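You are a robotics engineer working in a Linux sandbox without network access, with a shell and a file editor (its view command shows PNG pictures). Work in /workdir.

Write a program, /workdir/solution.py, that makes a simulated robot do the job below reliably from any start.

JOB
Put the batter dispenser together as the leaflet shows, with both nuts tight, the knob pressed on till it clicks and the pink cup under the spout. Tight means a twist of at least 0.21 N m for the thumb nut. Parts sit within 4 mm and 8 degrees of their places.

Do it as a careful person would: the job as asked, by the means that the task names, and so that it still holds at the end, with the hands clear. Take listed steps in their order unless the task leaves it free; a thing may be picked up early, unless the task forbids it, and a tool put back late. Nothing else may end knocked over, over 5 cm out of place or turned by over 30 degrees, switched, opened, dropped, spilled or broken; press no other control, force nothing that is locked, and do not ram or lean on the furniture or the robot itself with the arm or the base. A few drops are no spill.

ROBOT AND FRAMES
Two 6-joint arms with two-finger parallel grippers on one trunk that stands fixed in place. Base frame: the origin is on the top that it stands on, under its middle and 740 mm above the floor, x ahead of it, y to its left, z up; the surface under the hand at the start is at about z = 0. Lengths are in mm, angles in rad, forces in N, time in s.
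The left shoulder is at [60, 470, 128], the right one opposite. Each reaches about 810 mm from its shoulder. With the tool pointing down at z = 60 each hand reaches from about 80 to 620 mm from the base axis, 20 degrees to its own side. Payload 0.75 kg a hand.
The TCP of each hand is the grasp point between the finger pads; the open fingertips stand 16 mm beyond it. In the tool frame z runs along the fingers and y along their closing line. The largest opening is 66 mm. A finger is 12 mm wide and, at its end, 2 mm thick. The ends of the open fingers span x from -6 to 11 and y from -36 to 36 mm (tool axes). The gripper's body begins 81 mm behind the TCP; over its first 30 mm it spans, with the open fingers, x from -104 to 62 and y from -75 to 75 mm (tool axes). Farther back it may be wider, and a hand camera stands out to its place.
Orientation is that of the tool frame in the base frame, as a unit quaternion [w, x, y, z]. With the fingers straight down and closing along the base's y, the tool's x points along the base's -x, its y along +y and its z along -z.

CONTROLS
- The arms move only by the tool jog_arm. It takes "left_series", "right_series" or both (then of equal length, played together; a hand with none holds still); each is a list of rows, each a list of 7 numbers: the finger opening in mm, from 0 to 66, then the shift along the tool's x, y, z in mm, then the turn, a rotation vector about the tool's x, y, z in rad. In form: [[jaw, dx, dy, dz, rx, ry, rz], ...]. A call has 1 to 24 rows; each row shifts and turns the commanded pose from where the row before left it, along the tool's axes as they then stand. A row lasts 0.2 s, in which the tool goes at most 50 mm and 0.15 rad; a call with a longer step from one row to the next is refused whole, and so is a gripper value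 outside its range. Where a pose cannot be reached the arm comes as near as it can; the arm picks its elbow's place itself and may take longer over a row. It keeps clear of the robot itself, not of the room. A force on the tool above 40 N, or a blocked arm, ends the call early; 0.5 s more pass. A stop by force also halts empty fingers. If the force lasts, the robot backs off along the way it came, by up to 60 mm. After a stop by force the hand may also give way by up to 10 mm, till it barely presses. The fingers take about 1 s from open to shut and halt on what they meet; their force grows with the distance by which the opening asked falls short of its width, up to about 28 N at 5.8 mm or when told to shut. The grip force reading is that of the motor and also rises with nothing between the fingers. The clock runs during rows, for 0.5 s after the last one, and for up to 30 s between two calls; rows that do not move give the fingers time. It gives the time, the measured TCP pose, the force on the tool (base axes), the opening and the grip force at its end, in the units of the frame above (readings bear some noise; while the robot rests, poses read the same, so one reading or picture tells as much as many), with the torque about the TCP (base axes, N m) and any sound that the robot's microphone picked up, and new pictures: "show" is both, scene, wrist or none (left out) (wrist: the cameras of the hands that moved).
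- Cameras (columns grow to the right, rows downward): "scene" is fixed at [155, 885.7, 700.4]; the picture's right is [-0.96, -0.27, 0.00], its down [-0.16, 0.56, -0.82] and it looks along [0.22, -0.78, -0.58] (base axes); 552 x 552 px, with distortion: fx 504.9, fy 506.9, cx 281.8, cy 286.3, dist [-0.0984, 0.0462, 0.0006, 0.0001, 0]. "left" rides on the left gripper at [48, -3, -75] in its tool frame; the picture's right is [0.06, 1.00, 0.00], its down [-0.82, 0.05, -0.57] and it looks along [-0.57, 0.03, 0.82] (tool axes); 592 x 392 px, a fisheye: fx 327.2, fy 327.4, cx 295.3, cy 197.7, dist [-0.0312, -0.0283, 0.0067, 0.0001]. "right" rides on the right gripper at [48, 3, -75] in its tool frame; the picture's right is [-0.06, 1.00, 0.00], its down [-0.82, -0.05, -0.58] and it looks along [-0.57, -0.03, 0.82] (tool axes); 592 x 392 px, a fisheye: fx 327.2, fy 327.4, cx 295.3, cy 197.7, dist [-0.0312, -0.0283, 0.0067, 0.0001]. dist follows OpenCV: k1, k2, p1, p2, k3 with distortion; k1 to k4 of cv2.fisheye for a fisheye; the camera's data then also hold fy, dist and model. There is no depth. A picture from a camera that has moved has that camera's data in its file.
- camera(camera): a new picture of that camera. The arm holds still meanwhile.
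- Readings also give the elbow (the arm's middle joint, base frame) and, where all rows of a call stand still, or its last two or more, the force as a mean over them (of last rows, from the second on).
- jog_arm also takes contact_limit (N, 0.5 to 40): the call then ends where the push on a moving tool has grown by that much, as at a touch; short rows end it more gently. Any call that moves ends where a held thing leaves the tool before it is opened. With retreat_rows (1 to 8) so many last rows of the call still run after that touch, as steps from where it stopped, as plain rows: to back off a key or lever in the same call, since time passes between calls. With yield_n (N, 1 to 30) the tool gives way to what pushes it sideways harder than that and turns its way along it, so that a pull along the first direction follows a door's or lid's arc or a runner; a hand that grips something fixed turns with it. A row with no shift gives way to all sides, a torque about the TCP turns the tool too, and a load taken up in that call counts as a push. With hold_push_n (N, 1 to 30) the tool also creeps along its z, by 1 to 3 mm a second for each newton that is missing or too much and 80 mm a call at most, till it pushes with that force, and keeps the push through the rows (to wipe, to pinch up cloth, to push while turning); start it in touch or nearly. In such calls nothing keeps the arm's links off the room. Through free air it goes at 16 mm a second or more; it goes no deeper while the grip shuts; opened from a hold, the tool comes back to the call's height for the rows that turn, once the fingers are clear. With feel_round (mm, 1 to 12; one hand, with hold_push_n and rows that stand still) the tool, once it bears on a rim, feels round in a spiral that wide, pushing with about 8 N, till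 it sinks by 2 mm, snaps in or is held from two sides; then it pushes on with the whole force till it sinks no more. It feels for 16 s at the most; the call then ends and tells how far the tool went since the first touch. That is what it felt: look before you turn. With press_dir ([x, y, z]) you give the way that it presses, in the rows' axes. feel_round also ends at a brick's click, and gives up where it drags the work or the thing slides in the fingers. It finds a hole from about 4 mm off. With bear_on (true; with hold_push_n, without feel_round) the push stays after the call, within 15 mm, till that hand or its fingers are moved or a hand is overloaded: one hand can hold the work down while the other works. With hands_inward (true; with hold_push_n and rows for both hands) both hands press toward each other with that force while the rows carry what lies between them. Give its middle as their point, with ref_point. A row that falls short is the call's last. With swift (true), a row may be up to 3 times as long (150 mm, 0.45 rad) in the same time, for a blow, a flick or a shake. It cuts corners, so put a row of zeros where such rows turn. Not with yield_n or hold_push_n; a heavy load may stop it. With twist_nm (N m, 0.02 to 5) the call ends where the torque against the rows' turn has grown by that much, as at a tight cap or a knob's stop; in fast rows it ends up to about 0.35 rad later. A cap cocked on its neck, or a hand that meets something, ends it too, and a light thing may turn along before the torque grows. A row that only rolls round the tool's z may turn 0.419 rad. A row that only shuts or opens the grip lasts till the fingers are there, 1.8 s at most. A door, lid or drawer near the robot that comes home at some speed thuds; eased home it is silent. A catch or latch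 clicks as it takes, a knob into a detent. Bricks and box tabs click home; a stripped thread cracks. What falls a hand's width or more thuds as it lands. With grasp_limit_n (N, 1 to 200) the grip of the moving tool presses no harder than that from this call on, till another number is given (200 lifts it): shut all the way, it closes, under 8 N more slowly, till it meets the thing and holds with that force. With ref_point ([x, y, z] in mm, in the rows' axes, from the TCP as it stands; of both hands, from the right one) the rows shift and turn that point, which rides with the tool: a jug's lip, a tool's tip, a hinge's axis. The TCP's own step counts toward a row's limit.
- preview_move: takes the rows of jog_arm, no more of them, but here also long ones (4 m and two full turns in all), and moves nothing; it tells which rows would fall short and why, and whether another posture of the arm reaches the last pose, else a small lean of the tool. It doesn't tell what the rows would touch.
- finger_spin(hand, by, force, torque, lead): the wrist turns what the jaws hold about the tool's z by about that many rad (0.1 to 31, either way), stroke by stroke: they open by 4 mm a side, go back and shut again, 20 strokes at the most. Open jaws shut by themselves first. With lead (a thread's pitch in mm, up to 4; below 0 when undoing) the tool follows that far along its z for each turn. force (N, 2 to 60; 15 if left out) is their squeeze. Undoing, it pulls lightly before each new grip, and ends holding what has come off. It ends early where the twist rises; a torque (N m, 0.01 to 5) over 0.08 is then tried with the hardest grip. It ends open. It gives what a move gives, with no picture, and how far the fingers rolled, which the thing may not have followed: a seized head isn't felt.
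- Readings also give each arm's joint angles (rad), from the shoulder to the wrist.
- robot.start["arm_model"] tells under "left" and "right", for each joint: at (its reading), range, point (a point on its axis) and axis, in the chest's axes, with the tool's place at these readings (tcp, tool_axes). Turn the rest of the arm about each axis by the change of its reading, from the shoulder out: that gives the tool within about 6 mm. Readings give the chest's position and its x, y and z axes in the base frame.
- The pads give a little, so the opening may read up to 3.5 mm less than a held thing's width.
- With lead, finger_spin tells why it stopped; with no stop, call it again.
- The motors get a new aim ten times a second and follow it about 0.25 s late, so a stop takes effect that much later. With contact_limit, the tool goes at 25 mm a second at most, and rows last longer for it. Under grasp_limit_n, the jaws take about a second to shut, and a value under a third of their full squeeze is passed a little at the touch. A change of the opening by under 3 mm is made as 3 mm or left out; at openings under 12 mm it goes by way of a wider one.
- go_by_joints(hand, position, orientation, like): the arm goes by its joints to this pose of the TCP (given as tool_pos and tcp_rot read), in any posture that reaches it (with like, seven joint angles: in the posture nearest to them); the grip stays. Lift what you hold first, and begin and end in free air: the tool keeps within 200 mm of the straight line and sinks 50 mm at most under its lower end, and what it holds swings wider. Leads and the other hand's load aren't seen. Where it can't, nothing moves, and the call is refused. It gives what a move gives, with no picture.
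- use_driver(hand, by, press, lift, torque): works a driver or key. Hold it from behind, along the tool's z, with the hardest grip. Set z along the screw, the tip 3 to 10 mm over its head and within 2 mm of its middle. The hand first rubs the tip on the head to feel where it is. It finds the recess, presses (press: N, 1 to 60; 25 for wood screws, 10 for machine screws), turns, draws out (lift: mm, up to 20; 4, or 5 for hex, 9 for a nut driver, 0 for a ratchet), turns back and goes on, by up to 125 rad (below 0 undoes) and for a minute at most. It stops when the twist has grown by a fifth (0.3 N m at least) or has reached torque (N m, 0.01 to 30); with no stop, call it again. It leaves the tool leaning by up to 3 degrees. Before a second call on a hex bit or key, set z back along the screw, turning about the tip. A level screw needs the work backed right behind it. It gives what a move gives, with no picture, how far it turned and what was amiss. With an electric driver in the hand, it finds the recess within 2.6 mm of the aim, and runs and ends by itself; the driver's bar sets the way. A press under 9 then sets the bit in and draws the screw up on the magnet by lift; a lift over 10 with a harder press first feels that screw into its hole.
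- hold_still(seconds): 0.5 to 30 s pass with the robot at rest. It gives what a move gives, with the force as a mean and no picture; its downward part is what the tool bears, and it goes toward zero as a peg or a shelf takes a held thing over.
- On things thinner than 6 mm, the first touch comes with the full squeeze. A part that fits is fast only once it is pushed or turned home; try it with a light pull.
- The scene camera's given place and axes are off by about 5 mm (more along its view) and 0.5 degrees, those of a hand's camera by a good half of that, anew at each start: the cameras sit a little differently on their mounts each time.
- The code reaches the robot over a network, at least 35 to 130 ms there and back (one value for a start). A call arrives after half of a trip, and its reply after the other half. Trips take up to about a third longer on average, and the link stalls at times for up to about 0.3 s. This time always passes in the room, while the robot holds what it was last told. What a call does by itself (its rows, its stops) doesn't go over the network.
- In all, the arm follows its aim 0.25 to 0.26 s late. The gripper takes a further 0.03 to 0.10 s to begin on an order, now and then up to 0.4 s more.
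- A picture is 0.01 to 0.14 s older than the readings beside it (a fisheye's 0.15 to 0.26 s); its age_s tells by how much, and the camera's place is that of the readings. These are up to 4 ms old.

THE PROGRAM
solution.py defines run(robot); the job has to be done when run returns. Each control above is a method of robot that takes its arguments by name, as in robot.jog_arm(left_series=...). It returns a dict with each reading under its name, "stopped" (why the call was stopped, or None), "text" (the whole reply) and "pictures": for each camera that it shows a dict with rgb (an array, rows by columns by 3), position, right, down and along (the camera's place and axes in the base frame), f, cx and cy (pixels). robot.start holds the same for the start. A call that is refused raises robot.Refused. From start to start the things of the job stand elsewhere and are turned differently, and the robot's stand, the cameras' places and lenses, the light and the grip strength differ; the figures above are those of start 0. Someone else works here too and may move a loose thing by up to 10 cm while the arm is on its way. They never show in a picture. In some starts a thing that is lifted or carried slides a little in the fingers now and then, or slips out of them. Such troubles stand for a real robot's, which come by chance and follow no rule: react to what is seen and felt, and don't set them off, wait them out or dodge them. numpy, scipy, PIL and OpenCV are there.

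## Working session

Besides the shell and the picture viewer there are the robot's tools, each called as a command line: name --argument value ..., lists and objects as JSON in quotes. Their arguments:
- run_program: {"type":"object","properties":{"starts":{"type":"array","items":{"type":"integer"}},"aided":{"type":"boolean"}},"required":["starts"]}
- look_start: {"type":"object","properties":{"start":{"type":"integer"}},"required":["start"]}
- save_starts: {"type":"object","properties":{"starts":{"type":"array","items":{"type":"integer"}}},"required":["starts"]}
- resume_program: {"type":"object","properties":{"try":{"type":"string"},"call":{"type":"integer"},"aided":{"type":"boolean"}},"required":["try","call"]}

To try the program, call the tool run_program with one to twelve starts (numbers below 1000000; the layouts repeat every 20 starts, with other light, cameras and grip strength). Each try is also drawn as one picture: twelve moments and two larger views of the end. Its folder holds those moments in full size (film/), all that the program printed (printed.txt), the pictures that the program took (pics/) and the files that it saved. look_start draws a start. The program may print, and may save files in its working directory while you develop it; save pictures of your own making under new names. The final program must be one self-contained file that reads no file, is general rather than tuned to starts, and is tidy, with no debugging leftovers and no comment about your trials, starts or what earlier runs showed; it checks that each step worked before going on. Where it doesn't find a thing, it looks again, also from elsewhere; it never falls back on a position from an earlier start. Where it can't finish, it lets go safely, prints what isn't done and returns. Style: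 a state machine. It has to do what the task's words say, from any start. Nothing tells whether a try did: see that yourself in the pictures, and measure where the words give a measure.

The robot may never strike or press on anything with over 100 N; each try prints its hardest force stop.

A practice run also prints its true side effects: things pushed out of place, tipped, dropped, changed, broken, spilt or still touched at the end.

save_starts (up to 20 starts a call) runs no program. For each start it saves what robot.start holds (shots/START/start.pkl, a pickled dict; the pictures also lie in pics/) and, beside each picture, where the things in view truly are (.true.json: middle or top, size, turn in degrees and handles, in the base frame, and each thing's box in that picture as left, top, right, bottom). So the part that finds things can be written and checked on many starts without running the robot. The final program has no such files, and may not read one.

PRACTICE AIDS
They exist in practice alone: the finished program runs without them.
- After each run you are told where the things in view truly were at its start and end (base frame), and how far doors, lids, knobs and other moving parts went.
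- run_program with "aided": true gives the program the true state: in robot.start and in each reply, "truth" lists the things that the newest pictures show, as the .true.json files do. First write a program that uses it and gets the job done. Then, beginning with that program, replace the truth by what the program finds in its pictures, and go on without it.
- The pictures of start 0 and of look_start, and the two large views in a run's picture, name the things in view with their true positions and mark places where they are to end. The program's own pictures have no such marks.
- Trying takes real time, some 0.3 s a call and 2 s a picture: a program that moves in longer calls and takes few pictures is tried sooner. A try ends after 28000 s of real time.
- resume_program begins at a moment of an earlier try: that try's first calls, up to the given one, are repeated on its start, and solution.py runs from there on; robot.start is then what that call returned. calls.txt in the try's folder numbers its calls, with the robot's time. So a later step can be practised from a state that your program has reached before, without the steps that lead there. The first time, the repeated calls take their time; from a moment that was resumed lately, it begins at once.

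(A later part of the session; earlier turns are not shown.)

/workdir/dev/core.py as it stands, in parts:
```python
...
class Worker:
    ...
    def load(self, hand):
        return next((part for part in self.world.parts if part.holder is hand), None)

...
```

```bash
cd /workdir; ls runs | tail -12; cat dev/lg.sh dev/tr.py dev/ld.py dev/debug.py dev/sm.py; dev/lg.sh 025_start55 150 200 'XXXX' | cut -c1-220 | head -90
```

```text
016_start34
017_start34
018_start34
019_start34
020_start34
021_start34
022_start34
023_start34
024_start34
025_start43
025_start45
025_start55
#!/bin/bash
# lg.sh RUN_START from to [grep -v pattern]
awk -v a=$2 -v b=$3 '$1+0>=a && $1+0<=b' /workdir/runs/$1*/log.txt | sed 's/  */ /g' | cut -d' ' -f2,4- | grep -vE "${4:-XXXX}" | cut -c1-190
import sys,glob,pickle,numpy as np
np.set_printoptions(precision=0,suppress=True,linewidth=200)
d=glob.glob('/workdir/runs/%s*'%sys.argv[1])[0];a,b=int(sys.argv[2]),int(sys.argv[3])
for f in sorted(glob.glob(d+'/views/*.pkl')):
    n=int(f[-8:-4])
    if a<=n<=b:
        v=pickle.load(open(f,'rb'))
        print(n,v['hand'][0],v['joints'][v['hand']]*1000,' | '.join('%s %s %d t%d %s'%(t['name'].split()[-1],np.array(t['centre']),t['yaw'],t['tilt'],np.array(t.get('foot_top_z',[0]))) for t in v['truth'] or [] if t['name'].split()[-1] in sys.argv[4:] and (t['centre'][2]>60 or len(sys.argv)==5)))
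import sys,glob,os,pickle
sys.path.insert(0,'/workdir/dev');os.chdir('/tmp')
import core
from core import *
core.log=lambda *a:print(*a)
def ld(run,n):
    f=sorted(glob.glob('/workdir/runs/%s*/states/%s*'%(run,n)))[-1];job,name,_=load_job(f);fix_job(job)
    return job
def big(j,v,parts,c,s=5,H=270):
    im=cv2.resize((255*(v.rgb[...,::-1]/255.)**0.55).astype(np.uint8),None,fx=s,fy=s,interpolation=cv2.INTER_CUBIC)
    for q in parts:
        P,uv,n=j.world.visible(v,q)
        if len(P):
            r,g=v.edges(uv,n,1);ok=(abs(r)<0.9)&(g>3)
            for u,o in zip((uv+.5)*s-.5,ok): cv2.circle(im,tuple(int(x) for x in np.round(u*16)),20,(0,255,0) if o else (0,0,255),-1,cv2.LINE_AA,4)
    x,y=(np.clip(v.project(c),0,[591,391])*s).astype(int);pad=cv2.copyMakeBorder(im,H,H,H,H,0)
    return pad[y:y+2*H,x:x+2*H][::-1,::-1]
import os,pickle,time
np.set_printoptions(precision=1,suppress=True,linewidth=200)
_T0=time.time();_N=[0]
def log(*a):
    with open('log.txt','a') as f: print('%4d %4.0f'%(_N[0],time.time()-_T0),*a,file=f)
def describe(p): return '%s %s deg'%(p[:3,3],turn_of(p[:3,:3])/DEG)
_K=[0]
def debug_views(w,views,parts):
    ims=[]
    for v in views:
        p=parts[0];at=p.pose_at(v.joints);c=place(at,p.middle);s=float(np.clip(norm(v.eye-c)/327*400/(2.3*p.reach+25),0.8,3))
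        im=cv2.resize((255*(v.rgb[...,::-1]/255.)**0.65).astype(np.uint8),None,fx=s,fy=s,interpolation=cv2.INTER_CUBIC)
        for q in parts:
            P,uv,n=w.world.visible(v,q)
            if len(P):
                r,g=v.edges(uv,n,1);ok=(abs(r)<0.9)&(g>3)
                for u,o in zip((uv+.5)*s-.5,ok): cv2.circle(im,tuple(int(x) for x in np.round(u*16)),14,(0,255,0) if o else (0,0,255),-1,cv2.LINE_AA,4)
        x,y=np.clip(v.project(c),0,[592,392])*s;pad=cv2.copyMakeBorder(im,200,200,200,200,0);o=pad[int(y):int(y)+400,int(x):int(x)+400]
        o=np.ascontiguousarray(o[::-1,::-1] if v.fisheye else o);cv2.putText(o,'%d %s %s'%(_N[0],p.name,getattr(v.owner,'name','scene')),(4,16),0,0.55,(0,255,255),1);ims.append(o)
    os.makedirs('dbg',exist_ok=True)
    for o in ims[:4]: cv2.imwrite('dbg/%03d_%04d.jpg'%(_K[0],_N[0]),o);_K[0]+=1
class Spy:
    """counts calls, keeps the newest truth, logs odd texts"""
    def __init__(s,robot): s.robot=robot;s.start=robot.start;s.Refused=robot.Refused;s.truth=robot.start.get('truth')
    def __getattr__(s,name):
        if name.startswith('__'): raise AttributeError(name)
        f=getattr(s.robot,name)
        def call(**kw):
            _N[0]+=1;r=s.last=f(**kw)
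            if r.get('truth'): s.truth=r['truth']
            extra=[l for l in r['text'].split('\n') if not l.startswith(('time_s','left_','right_','chest','truth')) and l.strip() and 'joints allow' not in l]
            if name!='camera' and (extra or r.get('stopped')): log('  <%s>'%name,r.get('stopped'),' | '.join(extra)[:500])
            return r
        return call
def truth_line(w,*names):
    T=getattr(w.rig.robot,'truth',None) or []
    for t in T:
        if any(n in t['name'].split()[-1] for n in names): log('   TRUTH',t['name'],t.get('centre'),t.get('yaw'),t.get('tilt'),t.get('foot_top_z'))

_pic=Rig.picture
def _picture(s,hand):
    s.robot.last=None;v=_pic(s,hand)
    os.makedirs('views',exist_ok=True);r=s.robot.last;p=dict(r['pictures'][hand.name]);p['rgb']=cv2.imencode('.png',np.asarray(p['rgb']))[1]
    pickle.dump(dict(picture=p,hand=hand.name,joints={h.name:q for h,q in v.joints.items()},openings={h.name:q for h,q in v.openings.items()},truth=r.get('truth')),open('views/%04d.pkl'%_N[0],'wb'))
    return v
Rig.picture=_picture
def load_views(rig,folder,first=0,last=1e9):
    import glob
    out=[];H={h.name:h for h in rig.hands}
    for f in sorted(glob.glob(folder+'/views/*.pkl')):
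        if first<=int(f[-8:-4])<=last:
            d=pickle.load(open(f,'rb'));d['picture']['rgb']=cv2.imdecode(d['picture']['rgb'],1)
            out.append(View(d['picture'],H[d['hand']],{H[k]:q for k,q in d['joints'].items()},{H[k]:q for k,q in d['openings'].items()}));out[-1].truth=d['truth'];out[-1].n=int(f[-8:-4])
    return out
def dev_run(robot,stop_at=None,patch=None):
    """runs the state machine, saving the job before each state; /workdir/dev/resume.txt names a saved one"""
    spy=Spy(robot);f='/workdir/dev/resume.txt'
    if robot.start['time_s']>1:
        job,name,_N[0]=load_job(open(f).read().strip());job.rig.robot=spy;state=getattr(job,name)
        for p in job.stock+[job.board]:
            q=Part(p.name);p.grip,p.solids,p.skin=q.grip,q.solids,q.skin
        fix_job(job)
    else: job=Job(spy);state=job.survey
    os.makedirs('states',exist_ok=True)
    while state:
        job.rig.robot=None;pickle.dump((job,state.__name__,_N[0]),open('states/%04d_%s.pkl'%(_N[0],state.__name__),'wb'));job.rig.robot=spy
        log('STATE',state.__name__,job.step and job.step.label)
        if stop_at and stop_at(job,state.__name__): break
        state=job.advance(state) if hasattr(job,'advance') else state()
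    return job
_move=Rig.move
TRACE=[False]
def _mv(s,paths,stride=35.0,free=True):
    b={h:(h.joints,h.command,h.slack()) for h in paths}
    _move(s,paths,stride,free)
    for h,p in paths.items():
        if TRACE[0] and travel(p[-1],b[h][0])<25:
            log('       want',(p[-1]-b[h][0])*1e3,'cmd',(h.command-b[h][1])*1e3,'got',(h.joints-b[h][0])*1e3,'slack',b[h][2]*1e3,'play',h.friction(h.joints)[1][:3]*1e3)
Rig.move=_mv
def dev_load(robot): return dev_run(robot,lambda j,s:True)

class _U(pickle.Unpickler):
    def find_class(s,m,n):
        if n=='Step': return _OldStep
        return super().find_class(m,n)
class _OldStep(tuple):
    def __new__(c,*a): return tuple.__new__(c,a)
def load_job(f): return _U(open(f,'rb')).load()
def fix_job(job):
    new=lambda s:[t for t in STEPS if t.name==s[1] and np.sign(t.seat[0])==np.sign(s[5][0])][0]
    job.mounted={new(s):p for s,p in job.mounted.items()}
    if job.step: job.step=new(job.step)
    job.rig.clicks=getattr(job.rig,'clicks',0)
    for k,v in dict(counts=collections.Counter(),stand_ready=True,clicks_before=0,idle_twists={h:[0.05] for h in job.rig.hands}).items():
        if not hasattr(job,k): setattr(job,k,v)
"""short summary of run logs: python3 dev/sm.py RUN [start] [level]"""
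import sys,glob,re
pat='/workdir/runs/%s_start%s'%(sys.argv[1],sys.argv[2] if len(sys.argv)>2 and sys.argv[2]!='-' else '*')
keys=['TROUBLE','site','carried','<jog','twists','press ']+sys.argv[3:]
for d in sorted(glob.glob(pat)):
    L=open(d+'/log.txt').read().splitlines();print('=====',d.split('/')[-1],'layout',int(d.split('start')[-1])%20,L[-1][:70]);line=''
    for i,l in enumerate(L):
        l=re.sub(' +',' ',l).strip();n=l.split()[0]
        m=re.match(r'\d+ \d+ STATE (\w+) (?:the )?(\w+ ?\w*)',l)
        if m and m[1]=='step_done': line+='[%s %s] '%(n,m[2].replace(' in','').replace(' on','').replace(' over',''))
        elif m and m[1] in('put_by','put_down','survey','return_to_nut','clear_site','give_up','finish'): line+='%s@%s '%(m[1],n)
        elif not m and any(k in l for k in keys):
            if 'twists' in l: line+='tw%s '%l.split('twists')[1][-14:];continue
            if 'it sank' in l: line+='feel%s '%re.search(r'\[.*?\]',l)[0];continue
            if 'heard: snap' in l: continue
            if ' press ' in l: line+='press%s '%l.split()[3];continue
            print(line+'\n  ',l[:170]) if line else print('  ',l[:170]);line=''
    print(line)
152 follow nut 5 0.58 187 [60. 53. 82. 86. 60. 78.]
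152 follow nut 24 0.57 185 [59. 52. 83. 86. 61. 78.]
152 in hand [ 0.3 0. 19.5] [-141.8 -108.1 1.5] deg
155 lined up miss 1.02 [ 0.9 0.1 -1. ] [-0.1 0.1 0.5] deg
157 follow nut 5 0.61 184 [55. 74. 83. 80. 86. 73.]
157 follow nut 24 0.66 184 [64. 69. 83. 80. 87. 73.]
157 in hand [ 1.4 0.1 18.2] [-141. -107.5 2.5] deg
159 lined up miss 0.48 [ 0.2 -0.3 0.8] [-0.3 -0.1 -0.1] deg
159 STATE insert the first nut tight
159 lower h 8.8 push 0.4 off [ 0. -0.] [ 1.4 -5.6 0.9]
160 lower h 7.5 push 1.0 off [-0.5 0.2] [ 0.1 -1. 2.4]
161 lower h 5.6 push 2.9 off [-0.6 0.6] [-1.4 2.8 2.5]
162 lower h 5.4 push 6.0 off [-0.7 0.7] [-1.9 2.3 7. ]
163 lower h 4.7 push 8.7 off [-1.5 0.6] [-2.9 5.5 7.6]
164 <jog_arm> stopped in row 6 (left hand): it sank and bears again, or is held from two sides; the commanded pose is now the measured one the left tool went since the first touch: [-1.8, 0.
166 follow nut 5 0.6 179 [52. 79. 73. 74. 17. 33.]
166 follow nut 24 0.62 180 [54. 79. 74. 74. 18. 34.]
166 in hand [ 1.5 0.1 18.5] [-141.2 -107.7 3.1] deg
166 seating [2.5 6.5 1. ]
166 STATE start_nut the first nut tight
169 STATE stroke the first nut tight
170 stroke 2.8 twist 0.04 height 6.4 [0.3 0.3 2.9]
170 STATE regrip the first nut tight
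175 follow stand 5 0.85 324 [84. 90. 71. 88. 16. 9.]
175 TROUBLE the nut is not seen on its stud
175 STATE recover the first nut tight
177 STATE survey the first nut tight
```

```bash
cd /workdir; sed -n 155,180p runs/025_start55/calls.txt | cut -c1-330; python3 dev/tr.py 025_start55 150 200 nut stand | cut -c1-260
```

```text
155 298.4 s jog_arm
156 298.5 s camera
157 298.6 s camera
158 301.0 s jog_arm
159 302.6 s jog_arm
160 304.3 s jog_arm
161 305.9 s jog_arm
162 307.5 s jog_arm
163 309.1 s jog_arm
164 319.5 s jog_arm
165 319.5 s camera
166 319.6 s camera
167 321.4 s jog_arm
168 323.4 s jog_arm
169 326.8 s jog_arm
170 329.6 s jog_arm
171 331.4 s jog_arm
172 334.2 s jog_arm
173 334.2 s camera
174 337.0 s jog_arm
175 337.1 s camera
176 339.2 s jog_arm
177 342.4 s jog_arm
178 346.9 s jog_arm
179 350.1 s jog_arm
180 350.1 s camera
151 l [1350.  212. 1277.  -51. 1643.  -12.] stand [223.  -9. 103.] 134 t0 [ 12. 193.] | nut [156.  59. 223.] 40 t2 [213. 232.]
152 r [1406. -485. 2175.    4.  678.   72.] stand [223.  -9. 103.] 134 t0 [ 12. 193.] | nut [156.  59. 223.] 40 t2 [213. 232.]
156 l [1352.  204. 1336.  -66. 1585.   12.] stand [223.  -9. 103.] 134 t0 [ 12. 193.] | nut [158.  60. 209.] 41 t2 [200. 218.]
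157 r [1408. -487. 2178.    3.  678.   74.] stand [223.  -9. 103.] 134 t0 [ 12. 193.] | nut [158.  60. 209.] 41 t2 [200. 218.]
165 l [1362.  199. 1387.  -69. 1537.    5.] stand [220. -10. 103.] 133 t1 [ 11. 194.] | nut [155.  60. 196.] 41 t1 [187. 204.]
166 r [1410. -491. 2181.    3.  677.   74.] stand [220. -10. 103.] 133 t1 [ 11. 194.] | nut [155.  60. 196.] 41 t1 [187. 204.]
173 l [1361.  193. 1373.  -69. 1540.    0.] stand [221. -10. 103.] 133 t0 [ 12. 193.] | nut [155.  53. 195.] -140 t54 [173. 216.]
175 l [1360.  191. 1375.  -67. 1538. 2798.] stand [221. -10. 103.] 133 t0 [ 12. 193.] | nut [155.  53. 195.] -140 t54 [173. 216.]
180 l [  504.  -592.  1891.   -67.  1861. -1068.] stand [221. -10. 103.] 133 t0 [ 12. 193.] | nut [155.  53. 195.] -140 t54 [173. 216.]
182 l [1267.  -48. 1411.  -63. 1791.  733.] stand [221. -10. 103.] 133 t0 [ 12. 193.] | nut [155.  53. 195.] -140 t54 [173. 216.]
184 l [ 936.  405.  791.  -50. 1969. -283.] stand [221. -10. 103.] 133 t0 [ 12. 193.] | nut [155.  53. 195.] -140 t54 [173. 216.]
186 l [ 747. -129. 1519.  -61. 1773.  927.] stand [221. -10. 103.] 133 t0 [ 12. 193.] | nut [155.  53. 195.] -140 t54 [173. 216.]
188 l [ 513.  171. 1143.  -53. 1852. -362.] stand [221. -10. 103.] 133 t0 [ 12. 193.] | nut [155.  53. 195.] -140 t54 [173. 216.]
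190 l [  185.   241.  1052.   -63.  1873. -1476.] stand [221. -10. 103.] 133 t0 [ 12. 193.] | nut [155.  53. 195.] -140 t54 [173. 216.]
193 r [  482.  -592.  1888.    38.  1829. -1038.] stand [221. -10. 103.] 133 t0 [ 12. 193.] | nut [155.  53. 195.] -140 t54 [173. 216.]
195 r [1226.  -44. 1414.   21. 1761.  762.] stand [221. -10. 103.] 133 t0 [ 12. 193.] | nut [155.  53. 195.] -140 t54 [173. 216.]
197 r [ 918.  400.  783.   44. 1937. -247.] stand [221. -10. 103.] 133 t0 [ 12. 193.] | nut [155.  53. 195.] -140 t54 [173. 216.]
199 r [ 732. -142. 1518.   31. 1744.  959.] stand [221. -10. 103.] 133 t0 [ 12. 193.] | nut [155.  53. 195.] -140 t54 [173. 216.]
```

```bash
cd /workdir; for r in 018_start34 019_start34 023_start34 025_start43 025_start45 025_start55; do echo == $r; grep -nE "start_nut|stroke|not seen|it sank|seating" runs/$r/log.txt | sed 's/  */ /g' | cut -c1-150 | grep -A4 -B1 -E "start_nut" | head -40; done
```

```text
== 018_start34
== 019_start34
6: 177 58 STATE start_nut first nut tight
12: 183 64 STATE stroke first nut tight
13: 184 65 stroke False twist -0.02 height 6.4 [ 1.1 0.3 1.2 -0.1 1.6 -2.8]
17: 192 71 STATE stroke first nut tight
18: 193 74 stroke False twist 0.06 height 5.6 [ 1.1 0.4 1.2 -0. 1.6 -2.8]
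--
49: 252 135 stroke True twist -0.12 height 0.0 [ 1. 0.4 1.2 -0.1 1.6 -2.1]
101: 344 210 STATE start_nut second nut tight
107: 350 216 STATE stroke second nut tight
108: 351 217 stroke False twist 0.02 height 6.4 [1. 0.2 1.4 0. 1.5 2.8]
112: 360 222 STATE stroke second nut tight
114: 361 225 stroke True twist -0.00 height 5.4 [1. 0.2 1.4 0. 1.5 2. ]
== 023_start34
== 025_start43
265: 272 332 seating [1.4 7.6 3.9]
266: 272 332 STATE start_nut the first nut tight
267: 275 339 STATE stroke the first nut tight
268: 276 342 stroke 2.9 twist 0.04 height 6.4 [ 0.5 -0.8 -0.3]
272: 290 352 STATE stroke the first nut tight
273: 291 356 stroke 5.6 twist 0.06 height 5.3 [ 3.4 -6.2 0.1]
--
380: 453 519 seating [0.8 7. 2. ]
381: 453 519 STATE start_nut the second nut tight
382: 456 525 STATE stroke the second nut tight
383: 457 528 stroke 2.9 twist 0.06 height 6.4 [ 2.1 1.5 -6.8]
387: 467 535 STATE stroke the second nut tight
388: 468 539 stroke 5.6 twist 0.05 height 5.4 [0.9 2.4 0. ]
== 025_start45
200: 189 240 seating [0.8 7.5 0.7]
201: 189 240 STATE start_nut the first nut tight
202: 192 247 STATE stroke the first nut tight
203: 193 249 stroke 2.8 twist 0.05 height 6.4 [ 0.8 -1.6 -3.8]
207: 202 256 STATE stroke the first nut tight
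208: 203 259 stroke 5.6 twist 0.03 height 5.3 [ 0.8 -0.2 0.6]
--
291: 317 374 seating [1.5 7.1 1.2]
292: 317 374 STATE start_nut the second nut tight
293: 320 380 STATE stroke the second nut tight
294: 321 382 stroke 2.8 twist 0.06 height 6.4 [ 0.3 -2.4 0.6]
298: 330 388 STATE stroke the second nut tight
299: 331 391 stroke 5.6 twist 0.02 height 5.3 [3.9 3.2 0.6]
== 025_start55
179: 166 228 seating [2.5 6.5 1. ]
180: 166 228 STATE start_nut the first nut tight
181: 169 235 STATE stroke the first nut tight
182: 170 237 stroke 2.8 twist 0.04 height 6.4 [0.3 0.3 2.9]
185: 175 242 TROUBLE the nut is not seen on its stud
247: 258 341 seating [1.4 7. 1.3]
248: 258 341 STATE start_nut the first nut tight
249: 261 348 STATE stroke the first nut tight
250: 262 350 stroke 1.1 twist 0.05 height 6.8 [-2. 4.8 -4.8]
254: 276 363 STATE stroke the first nut tight
255: 277 366 stroke 4.6 twist 0.01 height 5.9 [-1.3 4.1 -0.3]
```

```bash
cd /workdir; cat src/40_arm.py src/75_space.py src/82_stand.py
```

```text
# ----------------------------------------------------------------------------- arms

UPPER_ARM, FOREARM, TOOL = np.array([59.55, 0, 300.0]), 300.0, 200.0
JOINT_RANGE = np.array([[-3.05, 3.05], [-1.81, 1.22], [0.04, 3.10], [-3.05, 3.05], [-1.83, 2.19], [-3.05, 3.05]])


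class Arm:
    """Kinematics of one arm, with the corrections learnt for its joints, base and camera."""

    SPREAD = np.r_[[0.012, 0.012, 0.015, 0.03, 0.025, 0.025], [3.0] * 3, [0.008] * 3, [3.0] * 3, [0.006] * 3]

    def __init__(self, side):
        self.side = side
        self.nominal_base = self.base = pose((60, 470 * side, 128.1))
        along, right = unit([-0.5748, 0.0351 * side, 0.8175]), unit([0.0604 * side, 0.9982, 0])
        down = unit(np.cross(along, right))
        self.nominal_mount = self.mount = pose((47.9, -2.8 * side, -75.3), np.c_[np.cross(down, along), down, along])
        self.offsets = np.zeros(6)

    def absorb(self, step):
        self.offsets = self.offsets + step[:6]
        self.base, self.mount = nudged(self.base, step[6:12]), nudged(self.mount, step[12:])

    def links(self, joints, true=True):
        """Frames at the six joints and at the TCP, for one posture or a stack of them."""
        joints = np.asarray(joints, float) + (self.offsets if true else 0)
        frame, frames = self.base if true else self.nominal_base, []
        steps = (0 * Z, 0 * Z, UPPER_ARM, FOREARM * Z, 0 * Z, 0 * Z)
        for i, step in enumerate(steps):
            roll = i in (0, 3, 5)
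            angle = joints[..., i] * (-self.side if roll else 1)
            a, b = (0, 1) if roll else (2, 0)
            link = np.tile(pose(step), angle.shape + (1, 1))
            link[..., a, a] = link[..., b, b] = np.cos(angle)
            link[..., b, a], link[..., a, b] = np.sin(angle), -np.sin(angle)
            frame = frame @ link
            frames.append(frame)
        return frames + [frame @ pose(TOOL * Z)]

    def tool(self, joints, true=True):
        return self.links(joints, true)[6]

    def jacobian(self, joints, true=True):
        """Motion of the tool about the origin for each joint."""
        frames = self.links(joints, true)
        axes = [-self.side * frames[i][:3, 2] if i in (0, 3, 5) else frames[i][:3, 1] for i in range(6)]
        return np.array([np.r_[np.cross(frame[:3, 3], axis), axis] for frame, axis in zip(frames, axes)]).T

    def sensitivity(self, joints, camera):
        """Motion of the tool, or of its camera, for each correction."""
        lens = twists(self.tool(joints) @ self.mount) if camera else np.zeros((6, 6))
        return np.hstack([self.jacobian(joints), twists(self.base), lens])

    def postures(self, tool, true=True, margin=0.03):
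        """The postures, elbow up, that put the tool there."""
        tool = inverse(self.base if true else self.nominal_base) @ tool
        wrist = tool[:3, 3] - TOOL * tool[:3, 2]
        upper, crank = norm(UPPER_ARM), np.arctan2(UPPER_ARM[0], UPPER_ARM[2])
        cosine = (wrist @ wrist - upper ** 2 - FOREARM ** 2) / (2 * upper * FOREARM)
        if abs(cosine) > 1:
            return []
        heading, bend = np.arctan2(wrist[1], wrist[0]), np.arccos(cosine)
        stoop = np.arctan2(norm(wrist[:2]), wrist[2]) - np.arctan2(FOREARM * np.sin(bend), upper + FOREARM * cosine)
        rest = (turn(Z * heading) @ turn(Y * (stoop + bend))).T @ tool[:3, :3]
        roll, spin = np.arctan2(rest[1, 2], rest[0, 2]), np.arctan2(rest[2, 1], -rest[2, 0])
        pitch, sense, out = np.arccos(np.clip(rest[2, 2], -1, 1)), -self.side, []
        for flip in (0, 1):
            joints = np.array([sense * heading, stoop - crank, bend + crank, sense * roll + flip * np.pi,
                               pitch * (1 - 2 * flip), sense * spin + flip * np.pi])
            joints = wrap(joints - (self.offsets if true else 0))
            if (joints > JOINT_RANGE[:, 0] + margin).all() and (joints < JOINT_RANGE[:, 1] - margin).all():
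                out.append(joints)
        return out

    def posture_near(self, tool, like, true=True, margin=0.03):
        return min(self.postures(tool, true, margin), key=lambda joints: abs(joints - like).sum(), default=None)

    def read_posture(self, angles, position, rotation, spread):
        """Merges the joint readings with a reading of the tool's pose, good to spread (mm, rad)."""
        tool = self.tool(angles, False)
        slope = self.jacobian(angles, False)
        slope[:3] -= skew(tool[:3, 3]) @ slope[3:]
        weight = 1 / np.repeat(spread, 3)
        miss = np.r_[position - tool[:3, 3], turn_of(rotation @ tool[:3, :3].T)] * weight
        slope = slope * weight[:, None]
        return angles + np.linalg.solve(slope.T @ slope + np.eye(6) / 0.0005 ** 2, slope.T @ miss)


# ------------------------------------------------------------------------- free space

ROOMY, TALLEST, CEILING = 50.0, 215.0, 680.0
FIXTURES = [tube(0, radius, height, (x, y, 0)).skin(20) for x, y, radius, height in
            ((60, 470, 105, 25), (60, -470, 105, 25), (60, 470, 65, 120), (60, -470, 65, 120), (0, 0, 60, 90))]
FIXTURES.append(place(pose(70 * Z, turn(-0.33 * Y)), tube(0, 45, 700, 0 * Z).skin(25)))
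BOX_EDGES = HAND_BODY[2].skin(20)


def ground(board, points, edge=0.0):
    """Height to keep above: the board, the bare table, or the clutter and the wall beyond it."""
    if board.frame is None:
        return np.where(abs(points[:, 1]) < 420, TALLEST, 90.0) * (points[:, 0] > 130)
    x, y, _ = local(board.frame, points).T
    on_board = (abs(x) < BOARD_HALF[0] + edge) & (abs(y) < BOARD_HALF[1] + edge)
    return np.where(x > 380, CEILING, np.where(y < -420, 90.0, BOARD_TOP * on_board))


def discomfort(joints):
    """Grows toward the joints' limits and the postures in which the arm moves badly."""
    ends = np.minimum(joints - JOINT_RANGE[:, 0], JOINT_RANGE[:, 1] - joints)
    near = np.r_[0.35 - ends, 0.75 - joints[2], joints[2] - 2.2, 0.6 - abs(joints[4])].clip(0)
    return 0.3 * abs(joints[3]) + 0.12 * abs(joints[5]) + 8 * near @ near


class Space:
    """What one arm, with its load, has to keep clear of."""

    def __init__(self, hand, board, obstacles, opening, load=None):
        self.hand, self.board, self.fingers = hand, board, finger_hulls(round(opening))
        points = np.vstack(FIXTURES + obstacles)
        self.points = points[points[:, 2] > ground(board, points, -2) + 1.5]
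        sparse = self.points[::5]
        self.sparse = sparse[norm(sparse[:, :2] - hand.shoulder()[:2]) > 110]
        self.corners = np.vstack([hull.corners for hull in self.fingers + HAND_BODY])
        self.spare = np.where(self.corners[:, 2] < -60, 5.0, 0.0)
        self.load = None if load is None else cKDTree(load)
        if load is not None:
            self.corners = np.vstack([self.corners, load[::7]])
            self.spare = np.pad(self.spare, (0, len(load[::7])))
        self.low, self.high = self.corners.min(0) - ROOMY, self.corners.max(0) + ROOMY

    def gap(self, joints):
        """The least clearance in this posture, up to ROOMY."""
        frames = self.hand.links(joints)
        shoulder, elbow, wrist = [frame[:3, 3] for frame in frames[1:4]]
        corners, box = place(frames[6], self.corners), place(frames[6], BOX_EDGES)
        gaps = [ROOMY, (corners[:, 2] - ground(self.board, corners) - self.spare).min(), CEILING - max(corners[:, 2].max(), elbow[2]),
                4 * (norm((wrist - shoulder)[:2]) - 138), 5 * (segment_gap(box, elbow, wrist).min() - 28),
                segment_gap(corners, shoulder, elbow).min() - LINK_RADII[0],
                segment_gap(self.sparse, shoulder, elbow).min() - LINK_RADII[0],
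                segment_gap(self.sparse, elbow, wrist).min() - LINK_RADII[1]]
        near = local(frames[6], self.points)
        near = near[((near > self.low) & (near < self.high)).all(1)]
        if len(near) and min(gaps) > 0:
            gaps += [hull.gap(near).min() for hull in self.fingers] + [hull.gap(near).min() - 5 for hull in HAND_BODY]
            if self.load is not None:
                gaps.append(self.load.query(near, distance_upper_bound=ROOMY)[0].min() - 2)
        return min(gaps)

    def along(self, tools, margin, like=None):
        """Postures through the tool poses that keep the margin, or None."""
        path = []
        for tool in tools:
            options = self.hand.postures(tool, margin=0.08)
            joints = min(options, key=discomfort if like is None else functools.partial(travel, like), default=None)
            if joints is None or joints[2] < 0.35 or abs(joints[4]) < 0.25 or (path and abs(joints - like).max() > 0.6):
                return None
            path, like = path + [joints], joints
        return path if all(self.gap(joints) > margin for joints in path) else None

    def route(self, start, goal):
        return self.search(start, goal, 24, 0.08) or self.search(start, goal, 14, 0.03)

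    def search(self, start, goal, margin, widening):
        """Waypoints to the goal; the margin shrinks only toward ends that lie nearer to things."""
        ends = [(joints, self.gap(joints) - 1.5) for joints in (start, goal)]

        def spare(joints):
            return self.gap(joints) - min(margin, *(gap + widening * travel(joints, end) for end, gap in ends))

        def passable(a, b):
            share, length = 0.0, travel(a, b) + 1e-6
            while share < 1:
                room = spare(a + (b - a) * share)
                if room < 0:
                    return False
                share += max(room, 9) / length
            return True

        if passable(start, goal):
            return [goal]
        dice, nodes = np.random.default_rng(0), [start, goal, self.hand.home]
        for end, rise in itertools.product((start, goal), (40, 90, 160)):
            tool = self.hand.tool(end)
            ways = [self.hand.posture_near(shifted(tool, way * rise), end) for way in (Z, -tool[:3, 2])]
            nodes += [joints for joints in ways + [end - np.eye(6)[1] * rise / 400] if joints is not None]
        verdicts = {}
        for spread in (0.15, 0.3, 0.45):
            nodes += [start + (goal - start) * dice.random() + dice.normal([0, -spread, 0, 0, 0, 0], spread) for _ in range(24)]
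            inside = [(joints > JOINT_RANGE[:, 0] + 0.1).all() and (joints < JOINT_RANGE[:, 1] - 0.1).all() for joints in nodes]
            usable = np.array([i < 2 or (inside[i] and spare(joints) >= 0) for i, joints in enumerate(nodes)])
            lengths = (travel(np.array(nodes)[:, None], np.array(nodes)) + 60) * np.outer(usable, usable)
            for _ in range(150):
                for edge in [edge for edge, good in verdicts.items() if not good]:
                    lengths[edge] = 0
                before, chain = shortest_path(lengths, indices=0, return_predecessors=True)[1], [1]
                while chain[0] > 0:
                    chain.insert(0, before[chain[0]])
                if chain[0] < 0:
                    break
                for edge in zip(chain, chain[1:]):
                    if edge not in verdicts:
                        verdicts[edge] = passable(nodes[edge[0]], nodes[edge[1]])
                    if not verdicts[edge]:
                        break
                else:
                    return [nodes[i] for i in chain[1:]]
        return None


# A nut is spun with the fingers straight down, and both hands have to reach the middle.
# A stand that is too far off for that, or not level, is carried by its posts.

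NUT_REACH, MIDDLE_REACH = 505.0, 600.0
CORNERS = np.array([(x, y, 0) for x in (-110, 110) for y in (-60, 60)])
SMALL = ("cup", "nut", "knob", "spring", "lid")


def out_of_reach(rig, frame):
    """By how much the work on a stand in this pose lies too far from the shoulders."""
    spots = place(frame, [POST_SPAN * X, -POST_SPAN * X, 0 * X])
    far = np.array([norm((spots - hand.shoulder())[:, :2]) for hand in rig.hands])
    return max(far[:, :2].min(0).max() - NUT_REACH, far[:, 2].max() - MIDDLE_REACH)


def plate_gap(frame, points):
    """How far the nearest of the points lies from the stand's plate, seen from above."""
    return norm((abs(local(frame, points)[:, :2]) - PLATE_HALF).clip(0)).min()


def stand_sites(planner, stand):
    """Level poses within reach for the stand, each with the small parts in its way; the best first."""
    clouds = {part: place(part.frame, part.skin) for part in planner.world.parts if part is not stand and part.name != "leaflet"}
    clouds = {part: cloud[cloud[:, 2] > BOARD_TOP + 4 * (part is planner.board) - 20 * (part is not planner.board)][::3] for part, cloud in clouds.items()}
    heading, sites = np.arctan2(stand.frame[1, 0], stand.frame[0, 0]), []
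    for x, y, spin in itertools.product(range(180, 420, 12), range(-120, 121, 12), np.arange(-90, 90, 10) * DEG):
        site = pose((x, y, BOARD_TOP), turn(Z * (heading + spin)))
        inset = (BOARD_HALF - abs(local(planner.board.frame, place(site, CORNERS))[:, :2])).min()
        reach = out_of_reach(planner.rig, site)
        if inset > -15 and reach < -5:
            gaps = {part: plate_gap(site, cloud) for part, cloud in clouds.items()}
            in_way = [part for part, gap in gaps.items() if gap < 12]
            if all(part.name in SMALL for part in in_way):
                room = min(gap for part, gap in gaps.items() if part not in in_way and part is not planner.board)
                cost = norm(site[:3, 3] - stand.frame[:3, 3]) / 200 + abs(spin) + 3.5 * len(in_way)
                sites.append((cost + max(45 - room, 0) / 15 + max(reach + 30, 0) / 30 + max(5 - inset, 0) / 10, site, in_way))
    return [option[1:] for option in sorted(sites, key=lambda option: option[0])]


def carry_frames(start, site):
    high = max(start[2, 3], site[2, 3]) + 42
    over = [pose(np.r_[frame[:2, 3], high], site[:3, :3] if frame is site else swing(frame[:3, 2], Z) @ frame[:3, :3]) for frame in (start, site)]
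    return [start] + [blend(*over, share) for share in np.linspace(0, 1, 6)] + [site]


def stand_carry(planner, stand):
    """A site for the stand, a hold on a post for each hand and the parts in the way; or None."""
    rig, grip, tried = planner.rig, stand.grip, []
    spaces = {hand: planner.space(hand, gape(grip), [stand], True) for hand in rig.hands}
    others = np.vstack(planner.skins([stand, planner.board]))
    for site, in_way in stand_sites(planner, stand):
        frames = carry_frames(stand.frame, site)
        swept = np.vstack([local(frame, others[::2]) for frame in frames[1:-1]])
        repeat = any(norm(site[:3, 3] - old[:3, 3]) + 100 * norm(site[:3, 0] - old[:3, 0]) < 25 for old in tried)
        if repeat or ((abs(swept[:, :2]) < PLATE_HALF + 15).all(1) & (swept[:, 2] > -4)).any():
            continue
        tried.append(site)
        plans = []
        for ends in (stand.spins(), stand.spins()[::-1]):
            choice = []
            for hand, end in zip(rig.hands, ends):
                options = [end @ hold_at(grip, pitch * DEG, 1, heading * DEG) for pitch in grip.pitches for heading in range(45, 316, 15)]
                choice.append(planner.best(spaces[hand], [(hold, [backed(frames[0] @ hold, APPROACH)] + [frame @ hold for frame in frames]
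                                                           + [backed(site @ hold, APPROACH)]) for hold in options], 10))
            if all(choice) and hands_apart(planner, frames, [hold for _, hold in choice]):
                plans.append((choice[0][0] + choice[1][0], dict(zip(rig.hands, [hold for _, hold in choice]))))
        if plans:
            return site, min(plans, key=lambda plan: plan[0])[1], in_way
        if len(tried) > 25:
            break
    return None


def hands_apart(planner, frames, both):
    for frame in frames[::2] + frames[-1:]:
        left, right = [min(hand.postures(frame @ hold), key=discomfort) for hand, hold in zip(planner.rig.hands, both)]
        if Space(planner.rig.left, planner.board, [arm_skin(planner.rig.right.links(right), 40)], 40).gap(left) < 20:
            return False
    return True
```

```bash
cd /workdir; cat > /tmp/a.py <<'E'
import pickle,glob
for run,ns in (('025_start55',(157,165,166,173,257,258,265,267)),('025_start43',(271,272,279,281,452,453,460,462)),('025_start45',(188,189,196,198,316,317,324,326))):
    for n in ns:
        fs=glob.glob('/workdir/runs/%s/views/%04d.pkl'%(run,n))
        if not fs: continue
        v=pickle.load(open(fs[0],'rb'))
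        print(run,n,[{k:t[k] for k in t if k not in('box',)} for t in v['truth'] if ('nut' in t['name'] or 'stand' in t['name']) and t['centre'][2]>60])
E
python3 /tmp/a.py | cut -c1-520 | head -30; dev/lg.sh 025_start55 163 165 | cut -c1-400; grep "it sank" runs/025*/log.txt | sed 's/  */ /g' | cut -c1-20,170-330
```

```text
025_start55 157 [{'name': 'dispenser stand', 'centre': [223.0, -9.0, 103.0], 'size': [230.0, 130.0, 181.0], 'yaw': 134.0, 'tilt': 0, 'foot_top_z': [12.0, 193.0]}, {'name': 'thumb nut', 'centre': [158.0, 60.0, 209.0], 'size': [31.0, 31.0, 17.0], 'yaw': 41.0, 'tilt': 2, 'foot_top_z': [200.0, 218.0]}]
025_start55 165 [{'name': 'dispenser stand', 'centre': [220.0, -10.0, 103.0], 'size': [230.0, 130.0, 181.0], 'yaw': 133.0, 'tilt': 1, 'foot_top_z': [11.0, 194.0]}, {'name': 'thumb nut', 'centre': [155.0, 60.0, 196.0], 'size': [31.0, 31.0, 17.0], 'yaw': 41.0, 'tilt': 1, 'foot_top_z': [187.0, 204.0]}]
025_start55 166 [{'name': 'dispenser stand', 'centre': [220.0, -10.0, 103.0], 'size': [230.0, 130.0, 181.0], 'yaw': 133.0, 'tilt': 1, 'foot_top_z': [11.0, 194.0]}, {'name': 'thumb nut', 'centre': [155.0, 60.0, 196.0], 'size': [31.0, 31.0, 17.0], 'yaw': 41.0, 'tilt': 1, 'foot_top_z': [187.0, 204.0]}]
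025_start55 173 [{'name': 'dispenser stand', 'centre': [221.0, -10.0, 103.0], 'size': [230.0, 130.0, 181.0], 'yaw': 133.0, 'tilt': 0, 'foot_top_z': [12.0, 193.0]}, {'name': 'thumb nut', 'centre': [155.0, 53.0, 195.0], 'size': [31.0, 31.0, 17.0], 'yaw': -140.0, 'tilt': 54, 'foot_top_z': [173.0, 216.0]}]
025_start55 257 [{'name': 'dispenser stand', 'centre': [221.0, -10.0, 103.0], 'size': [230.0, 130.0, 181.0], 'yaw': 132.0, 'tilt': 0, 'foot_top_z': [12.0, 193.0]}, {'name': 'thumb nut', 'centre': [174.0, 34.0, 192.0], 'size': [31.0, 31.0, 17.0], 'yaw': -115.0, 'tilt': 30, 'foot_top_z': [174.0, 210.0]}, {'name': 'thumb nut', 'centre': [157.0, 60.0, 196.0], 'size': [31.0, 31.0, 17.0], 'yaw': 161.0, 'tilt': 0, 'foot_top_z': [187.0, 204.0]}]
025_start55 258 [{'name': 'dispenser stand', 'centre': [221.0, -10.0, 103.0], 'size': [230.0, 130.0, 181.0], 'yaw': 132.0, 'tilt': 0, 'foot_top_z': [12.0, 193.0]}, {'name': 'thumb nut', 'centre': [174.0, 34.0, 192.0], 'size': [31.0, 31.0, 17.0], 'yaw': -115.0, 'tilt': 30, 'foot_top_z': [174.0, 210.0]}, {'name': 'thumb nut', 'centre': [157.0, 60.0, 196.0], 'size': [31.0, 31.0, 17.0], 'yaw': 161.0, 'tilt': 0, 'foot_top_z': [187.0, 204.0]}]
025_start55 265 [{'name': 'dispenser stand', 'centre': [221.0, -10.0, 103.0], 'size': [230.0, 130.0, 181.0], 'yaw': 132.0, 'tilt': 0, 'foot_top_z': [12.0, 193.0]}, {'name': 'thumb nut', 'centre': [179.0, 12.0, 189.0], 'size': [31.0, 31.0, 17.0], 'yaw': -114.0, 'tilt': 0, 'foot_top_z': [180.0, 197.0]}, {'name': 'thumb nut', 'centre': [157.0, 60.0, 196.0], 'size': [31.0, 31.0, 17.0], 'yaw': 101.0, 'tilt': 0, 'foot_top_z': [187.0, 204.0]}]
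025_start55 267 [{'name': 'dispenser stand', 'centre': [221.0, -10.0, 103.0], 'size': [230.0, 130.0, 181.0], 'yaw': 132.0, 'tilt': 0, 'foot_top_z': [12.0, 193.0]}, {'name': 'thumb nut', 'centre': [178.0, 12.0, 188.0], 'size': [31.0, 31.0, 17.0], 'yaw': -114.0, 'tilt': 4, 'foot_top_z': [178.0, 198.0]}, {'name': 'thumb nut', 'centre': [157.0, 60.0, 196.0], 'size': [31.0, 31.0, 17.0], 'yaw': 101.0, 'tilt': 0, 'foot_top_z': [187.0, 204.0]}]
025_start43 271 [{'name': 'dispenser stand', 'centre': [285.0, 24.0, 103.0], 'size': [230.0, 130.0, 181.0], 'yaw': -98.0, 'tilt': 0, 'foot_top_z': [12.0, 193.0]}, {'name': 'thumb nut', 'centre': [298.0, 118.0, 196.0], 'size': [31.0, 31.0, 17.0], 'yaw': 67.0, 'tilt': 0, 'foot_top_z': [187.0, 204.0]}]
025_start43 272 [{'name': 'dispenser stand', 'centre': [285.0, 24.0, 103.0], 'size': [230.0, 130.0, 181.0], 'yaw': -98.0, 'tilt': 0, 'foot_top_z': [12.0, 193.0]}, {'name': 'thumb nut', 'centre': [298.0, 118.0, 196.0], 'size': [31.0, 31.0, 17.0], 'yaw': 67.0, 'tilt': 0, 'foot_top_z': [187.0, 204.0]}]
025_start43 279 [{'name': 'dispenser stand', 'centre': [285.0, 24.0, 103.0], 'size': [230.0, 130.0, 181.0], 'yaw': -98.0, 'tilt': 0, 'foot_top_z': [12.0, 193.0]}, {'name': 'thumb nut', 'centre': [298.0, 118.0, 196.0], 'size': [31.0, 31.0, 17.0], 'yaw': -99.0, 'tilt': 0, 'foot_top_z': [187.0, 204.0]}]
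025_start43 281 [{'name': 'dispenser stand', 'centre': [285.0, 24.0, 103.0], 'size': [230.0, 130.0, 181.0], 'yaw': -98.0, 'tilt': 0, 'foot_top_z': [12.0, 193.0]}, {'name': 'thumb nut', 'centre': [298.0, 118.0, 196.0], 'size': [31.0, 31.0, 17.0], 'yaw': -99.0, 'tilt': 0, 'foot_top_z': [187.0, 204.0]}]
025_start43 452 [{'name': 'dispenser stand', 'centre': [284.0, 25.0, 103.0], 'size': [230.0, 130.0, 181.0], 'yaw': -98.0, 'tilt': 0, 'foot_top_z': [12.0, 193.0]}, {'name': 'thumb nut', 'centre': [271.0, -70.0, 196.0], 'size': [31.0, 31.0, 17.0], 'yaw': -172.0, 'tilt': 0, 'foot_top_z': [187.0, 204.0]}, {'name': 'thumb nut', 'centre': [297.0, 119.0, 188.0], 'size': [31.0, 31.0, 17.0], 'yaw': -124.0, 'tilt': 0, 'foot_top_z': [180.0, 197.0]}]
025_start43 453 [{'name': 'dispenser stand', 'centre': [284.0, 25.0, 103.0], 'size': [230.0, 130.0, 181.0], 'yaw': -98.0, 'tilt': 0, 'foot_top_z': [12.0, 193.0]}, {'name': 'thumb nut', 'centre': [271.0, -70.0, 196.0], 'size': [31.0, 31.0, 17.0], 'yaw': -172.0, 'tilt': 0, 'foot_top_z': [187.0, 204.0]}, {'name': 'thumb nut', 'centre': [297.0, 119.0, 188.0], 'size': [31.0, 31.0, 17.0], 'yaw': -124.0, 'tilt': 0, 'foot_top_z': [180.0, 197.0]}]
025_start43 460 [{'name': 'dispenser stand', 'centre': [286.0, 22.0, 103.0], 'size': [230.0, 130.0, 181.0], 'yaw': -99.0, 'tilt': 0, 'foot_top_z': [12.0, 193.0]}, {'name': 'thumb nut', 'centre': [270.0, -72.0, 195.0], 'size': [31.0, 31.0, 17.0], 'yaw': 23.0, 'tilt': 0, 'foot_top_z': [187.0, 204.0]}, {'name': 'thumb nut', 'centre': [301.0, 116.0, 188.0], 'size': [31.0, 31.0, 17.0], 'yaw': -125.0, 'tilt': 0, 'foot_top_z': [180.0, 197.0]}]
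025_start43 462 [{'name': 'dispenser stand', 'centre': [286.0, 22.0, 103.0], 'size': [230.0, 130.0, 181.0], 'yaw': -99.0, 'tilt': 0, 'foot_top_z': [12.0, 193.0]}, {'name': 'thumb nut', 'centre': [270.0, -72.0, 195.0], 'size': [31.0, 31.0, 17.0], 'yaw': 23.0, 'tilt': 0, 'foot_top_z': [187.0, 204.0]}, {'name': 'thumb nut', 'centre': [301.0, 116.0, 188.0], 'size': [31.0, 31.0, 17.0], 'yaw': -125.0, 'tilt': 0, 'foot_top_z': [180.0, 197.0]}]
025_start45 188 [{'name': 'dispenser stand', 'centre': [281.0, -22.0, 103.0], 'size': [230.0, 130.0, 181.0], 'yaw': -90.0, 'tilt': 0, 'foot_top_z': [12.0, 193.0]}, {'name': 'thumb nut', 'centre': [281.0, 73.0, 196.0], 'size': [31.0, 31.0, 17.0], 'yaw': -138.0, 'tilt': 0, 'foot_top_z': [187.0, 204.0]}]
025_start45 189 [{'name': 'dispenser stand', 'centre': [281.0, -22.0, 103.0], 'size': [230.0, 130.0, 181.0], 'yaw': -90.0, 'tilt': 0, 'foot_top_z': [12.0, 193.0]}, {'name': 'thumb nut', 'centre': [281.0, 73.0, 196.0], 'size': [31.0, 31.0, 17.0], 'yaw': -138.0, 'tilt': 0, 'foot_top_z': [187.0, 204.0]}]
025_start45 196 [{'name': 'dispenser stand', 'centre': [281.0, -22.0, 103.0], 'size': [230.0, 130.0, 181.0], 'yaw': -90.0, 'tilt': 0, 'foot_top_z': [12.0, 193.0]}, {'name': 'thumb nut', 'centre': [281.0, 73.0, 195.0], 'size': [31.0, 31.0, 17.0], 'yaw': 60.0, 'tilt': 0, 'foot_top_z': [187.0, 204.0]}]
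025_start45 198 [{'name': 'dispenser stand', 'centre': [281.0, -22.0, 103.0], 'size': [230.0, 130.0, 181.0], 'yaw': -90.0, 'tilt': 0, 'foot_top_z': [12.0, 193.0]}, {'name': 'thumb nut', 'centre': [281.0, 73.0, 195.0], 'size': [31.0, 31.0, 17.0], 'yaw': 60.0, 'tilt': 0, 'foot_top_z': [187.0, 204.0]}]
025_start45 316 [{'name': 'dispenser stand', 'centre': [281.0, -21.0, 103.0], 'size': [230.0, 130.0, 181.0], 'yaw': -90.0, 'tilt': 0, 'foot_top_z': [12.0, 193.0]}, {'name': 'thumb nut', 'centre': [281.0, -116.0, 196.0], 'size': [31.0, 31.0, 17.0], 'yaw': 169.0, 'tilt': 0, 'foot_top_z': [187.0, 204.0]}, {'name': 'thumb nut', 'centre': [281.0, 74.0, 188.0], 'size': [31.0, 31.0, 17.0], 'yaw': -162.0, 'tilt': 0, 'foot_top_z': [180.0, 197.0]}]
025_start45 317 [{'name': 'dispenser stand', 'centre': [281.0, -21.0, 103.0], 'size': [230.0, 130.0, 181.0], 'yaw': -90.0, 'tilt': 0, 'foot_top_z': [12.0, 193.0]}, {'name': 'thumb nut', 'centre': [281.0, -116.0, 196.0], 'size': [31.0, 31.0, 17.0], 'yaw': 169.0, 'tilt': 0, 'foot_top_z': [187.0, 204.0]}, {'name': 'thumb nut', 'centre': [281.0, 74.0, 188.0], 'size': [31.0, 31.0, 17.0], 'yaw': -162.0, 'tilt': 0, 'foot_top_z': [180.0, 197.0]}]
025_start45 324 [{'name': 'dispenser stand', 'centre': [283.0, -21.0, 103.0], 'size': [230.0, 130.0, 181.0], 'yaw': -89.0, 'tilt': 0, 'foot_top_z': [12.0, 193.0]}, {'name': 'thumb nut', 'centre': [285.0, -116.0, 195.0], 'size': [31.0, 31.0, 17.0], 'yaw': 20.0, 'tilt': 0, 'foot_top_z': [187.0, 204.0]}, {'name': 'thumb nut', 'centre': [281.0, 74.0, 188.0], 'size': [31.0, 31.0, 17.0], 'yaw': -161.0, 'tilt': 0, 'foot_top_z': [180.0, 197.0]}]
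025_start45 326 [{'name': 'dispenser stand', 'centre': [283.0, -21.0, 103.0], 'size': [230.0, 130.0, 181.0], 'yaw': -89.0, 'tilt': 0, 'foot_top_z': [12.0, 193.0]}, {'name': 'thumb nut', 'centre': [285.0, -116.0, 195.0], 'size': [31.0, 31.0, 17.0], 'yaw': 20.0, 'tilt': 0, 'foot_top_z': [187.0, 204.0]}, {'name': 'thumb nut', 'centre': [281.0, 74.0, 188.0], 'size': [31.0, 31.0, 17.0], 'yaw': -161.0, 'tilt': 0, 'foot_top_z': [180.0, 197.0]}]
163 lower h 4.7 push 8.7 off [-1.5 0.6] [-2.9 5.5 7.6]
164 <jog_arm> stopped in row 6 (left hand): it sank and bears again, or is held from two sides; the commanded pose is now the measured one the left tool went since the first touch: [-1.8, 0.
runs/025_start55/logthe left tool went since the first touch: [-1.8, 0.4, -4.8] | stopped in row 6 (left hand): it sank and bears again, or is held from two sides; the commanded pos
```

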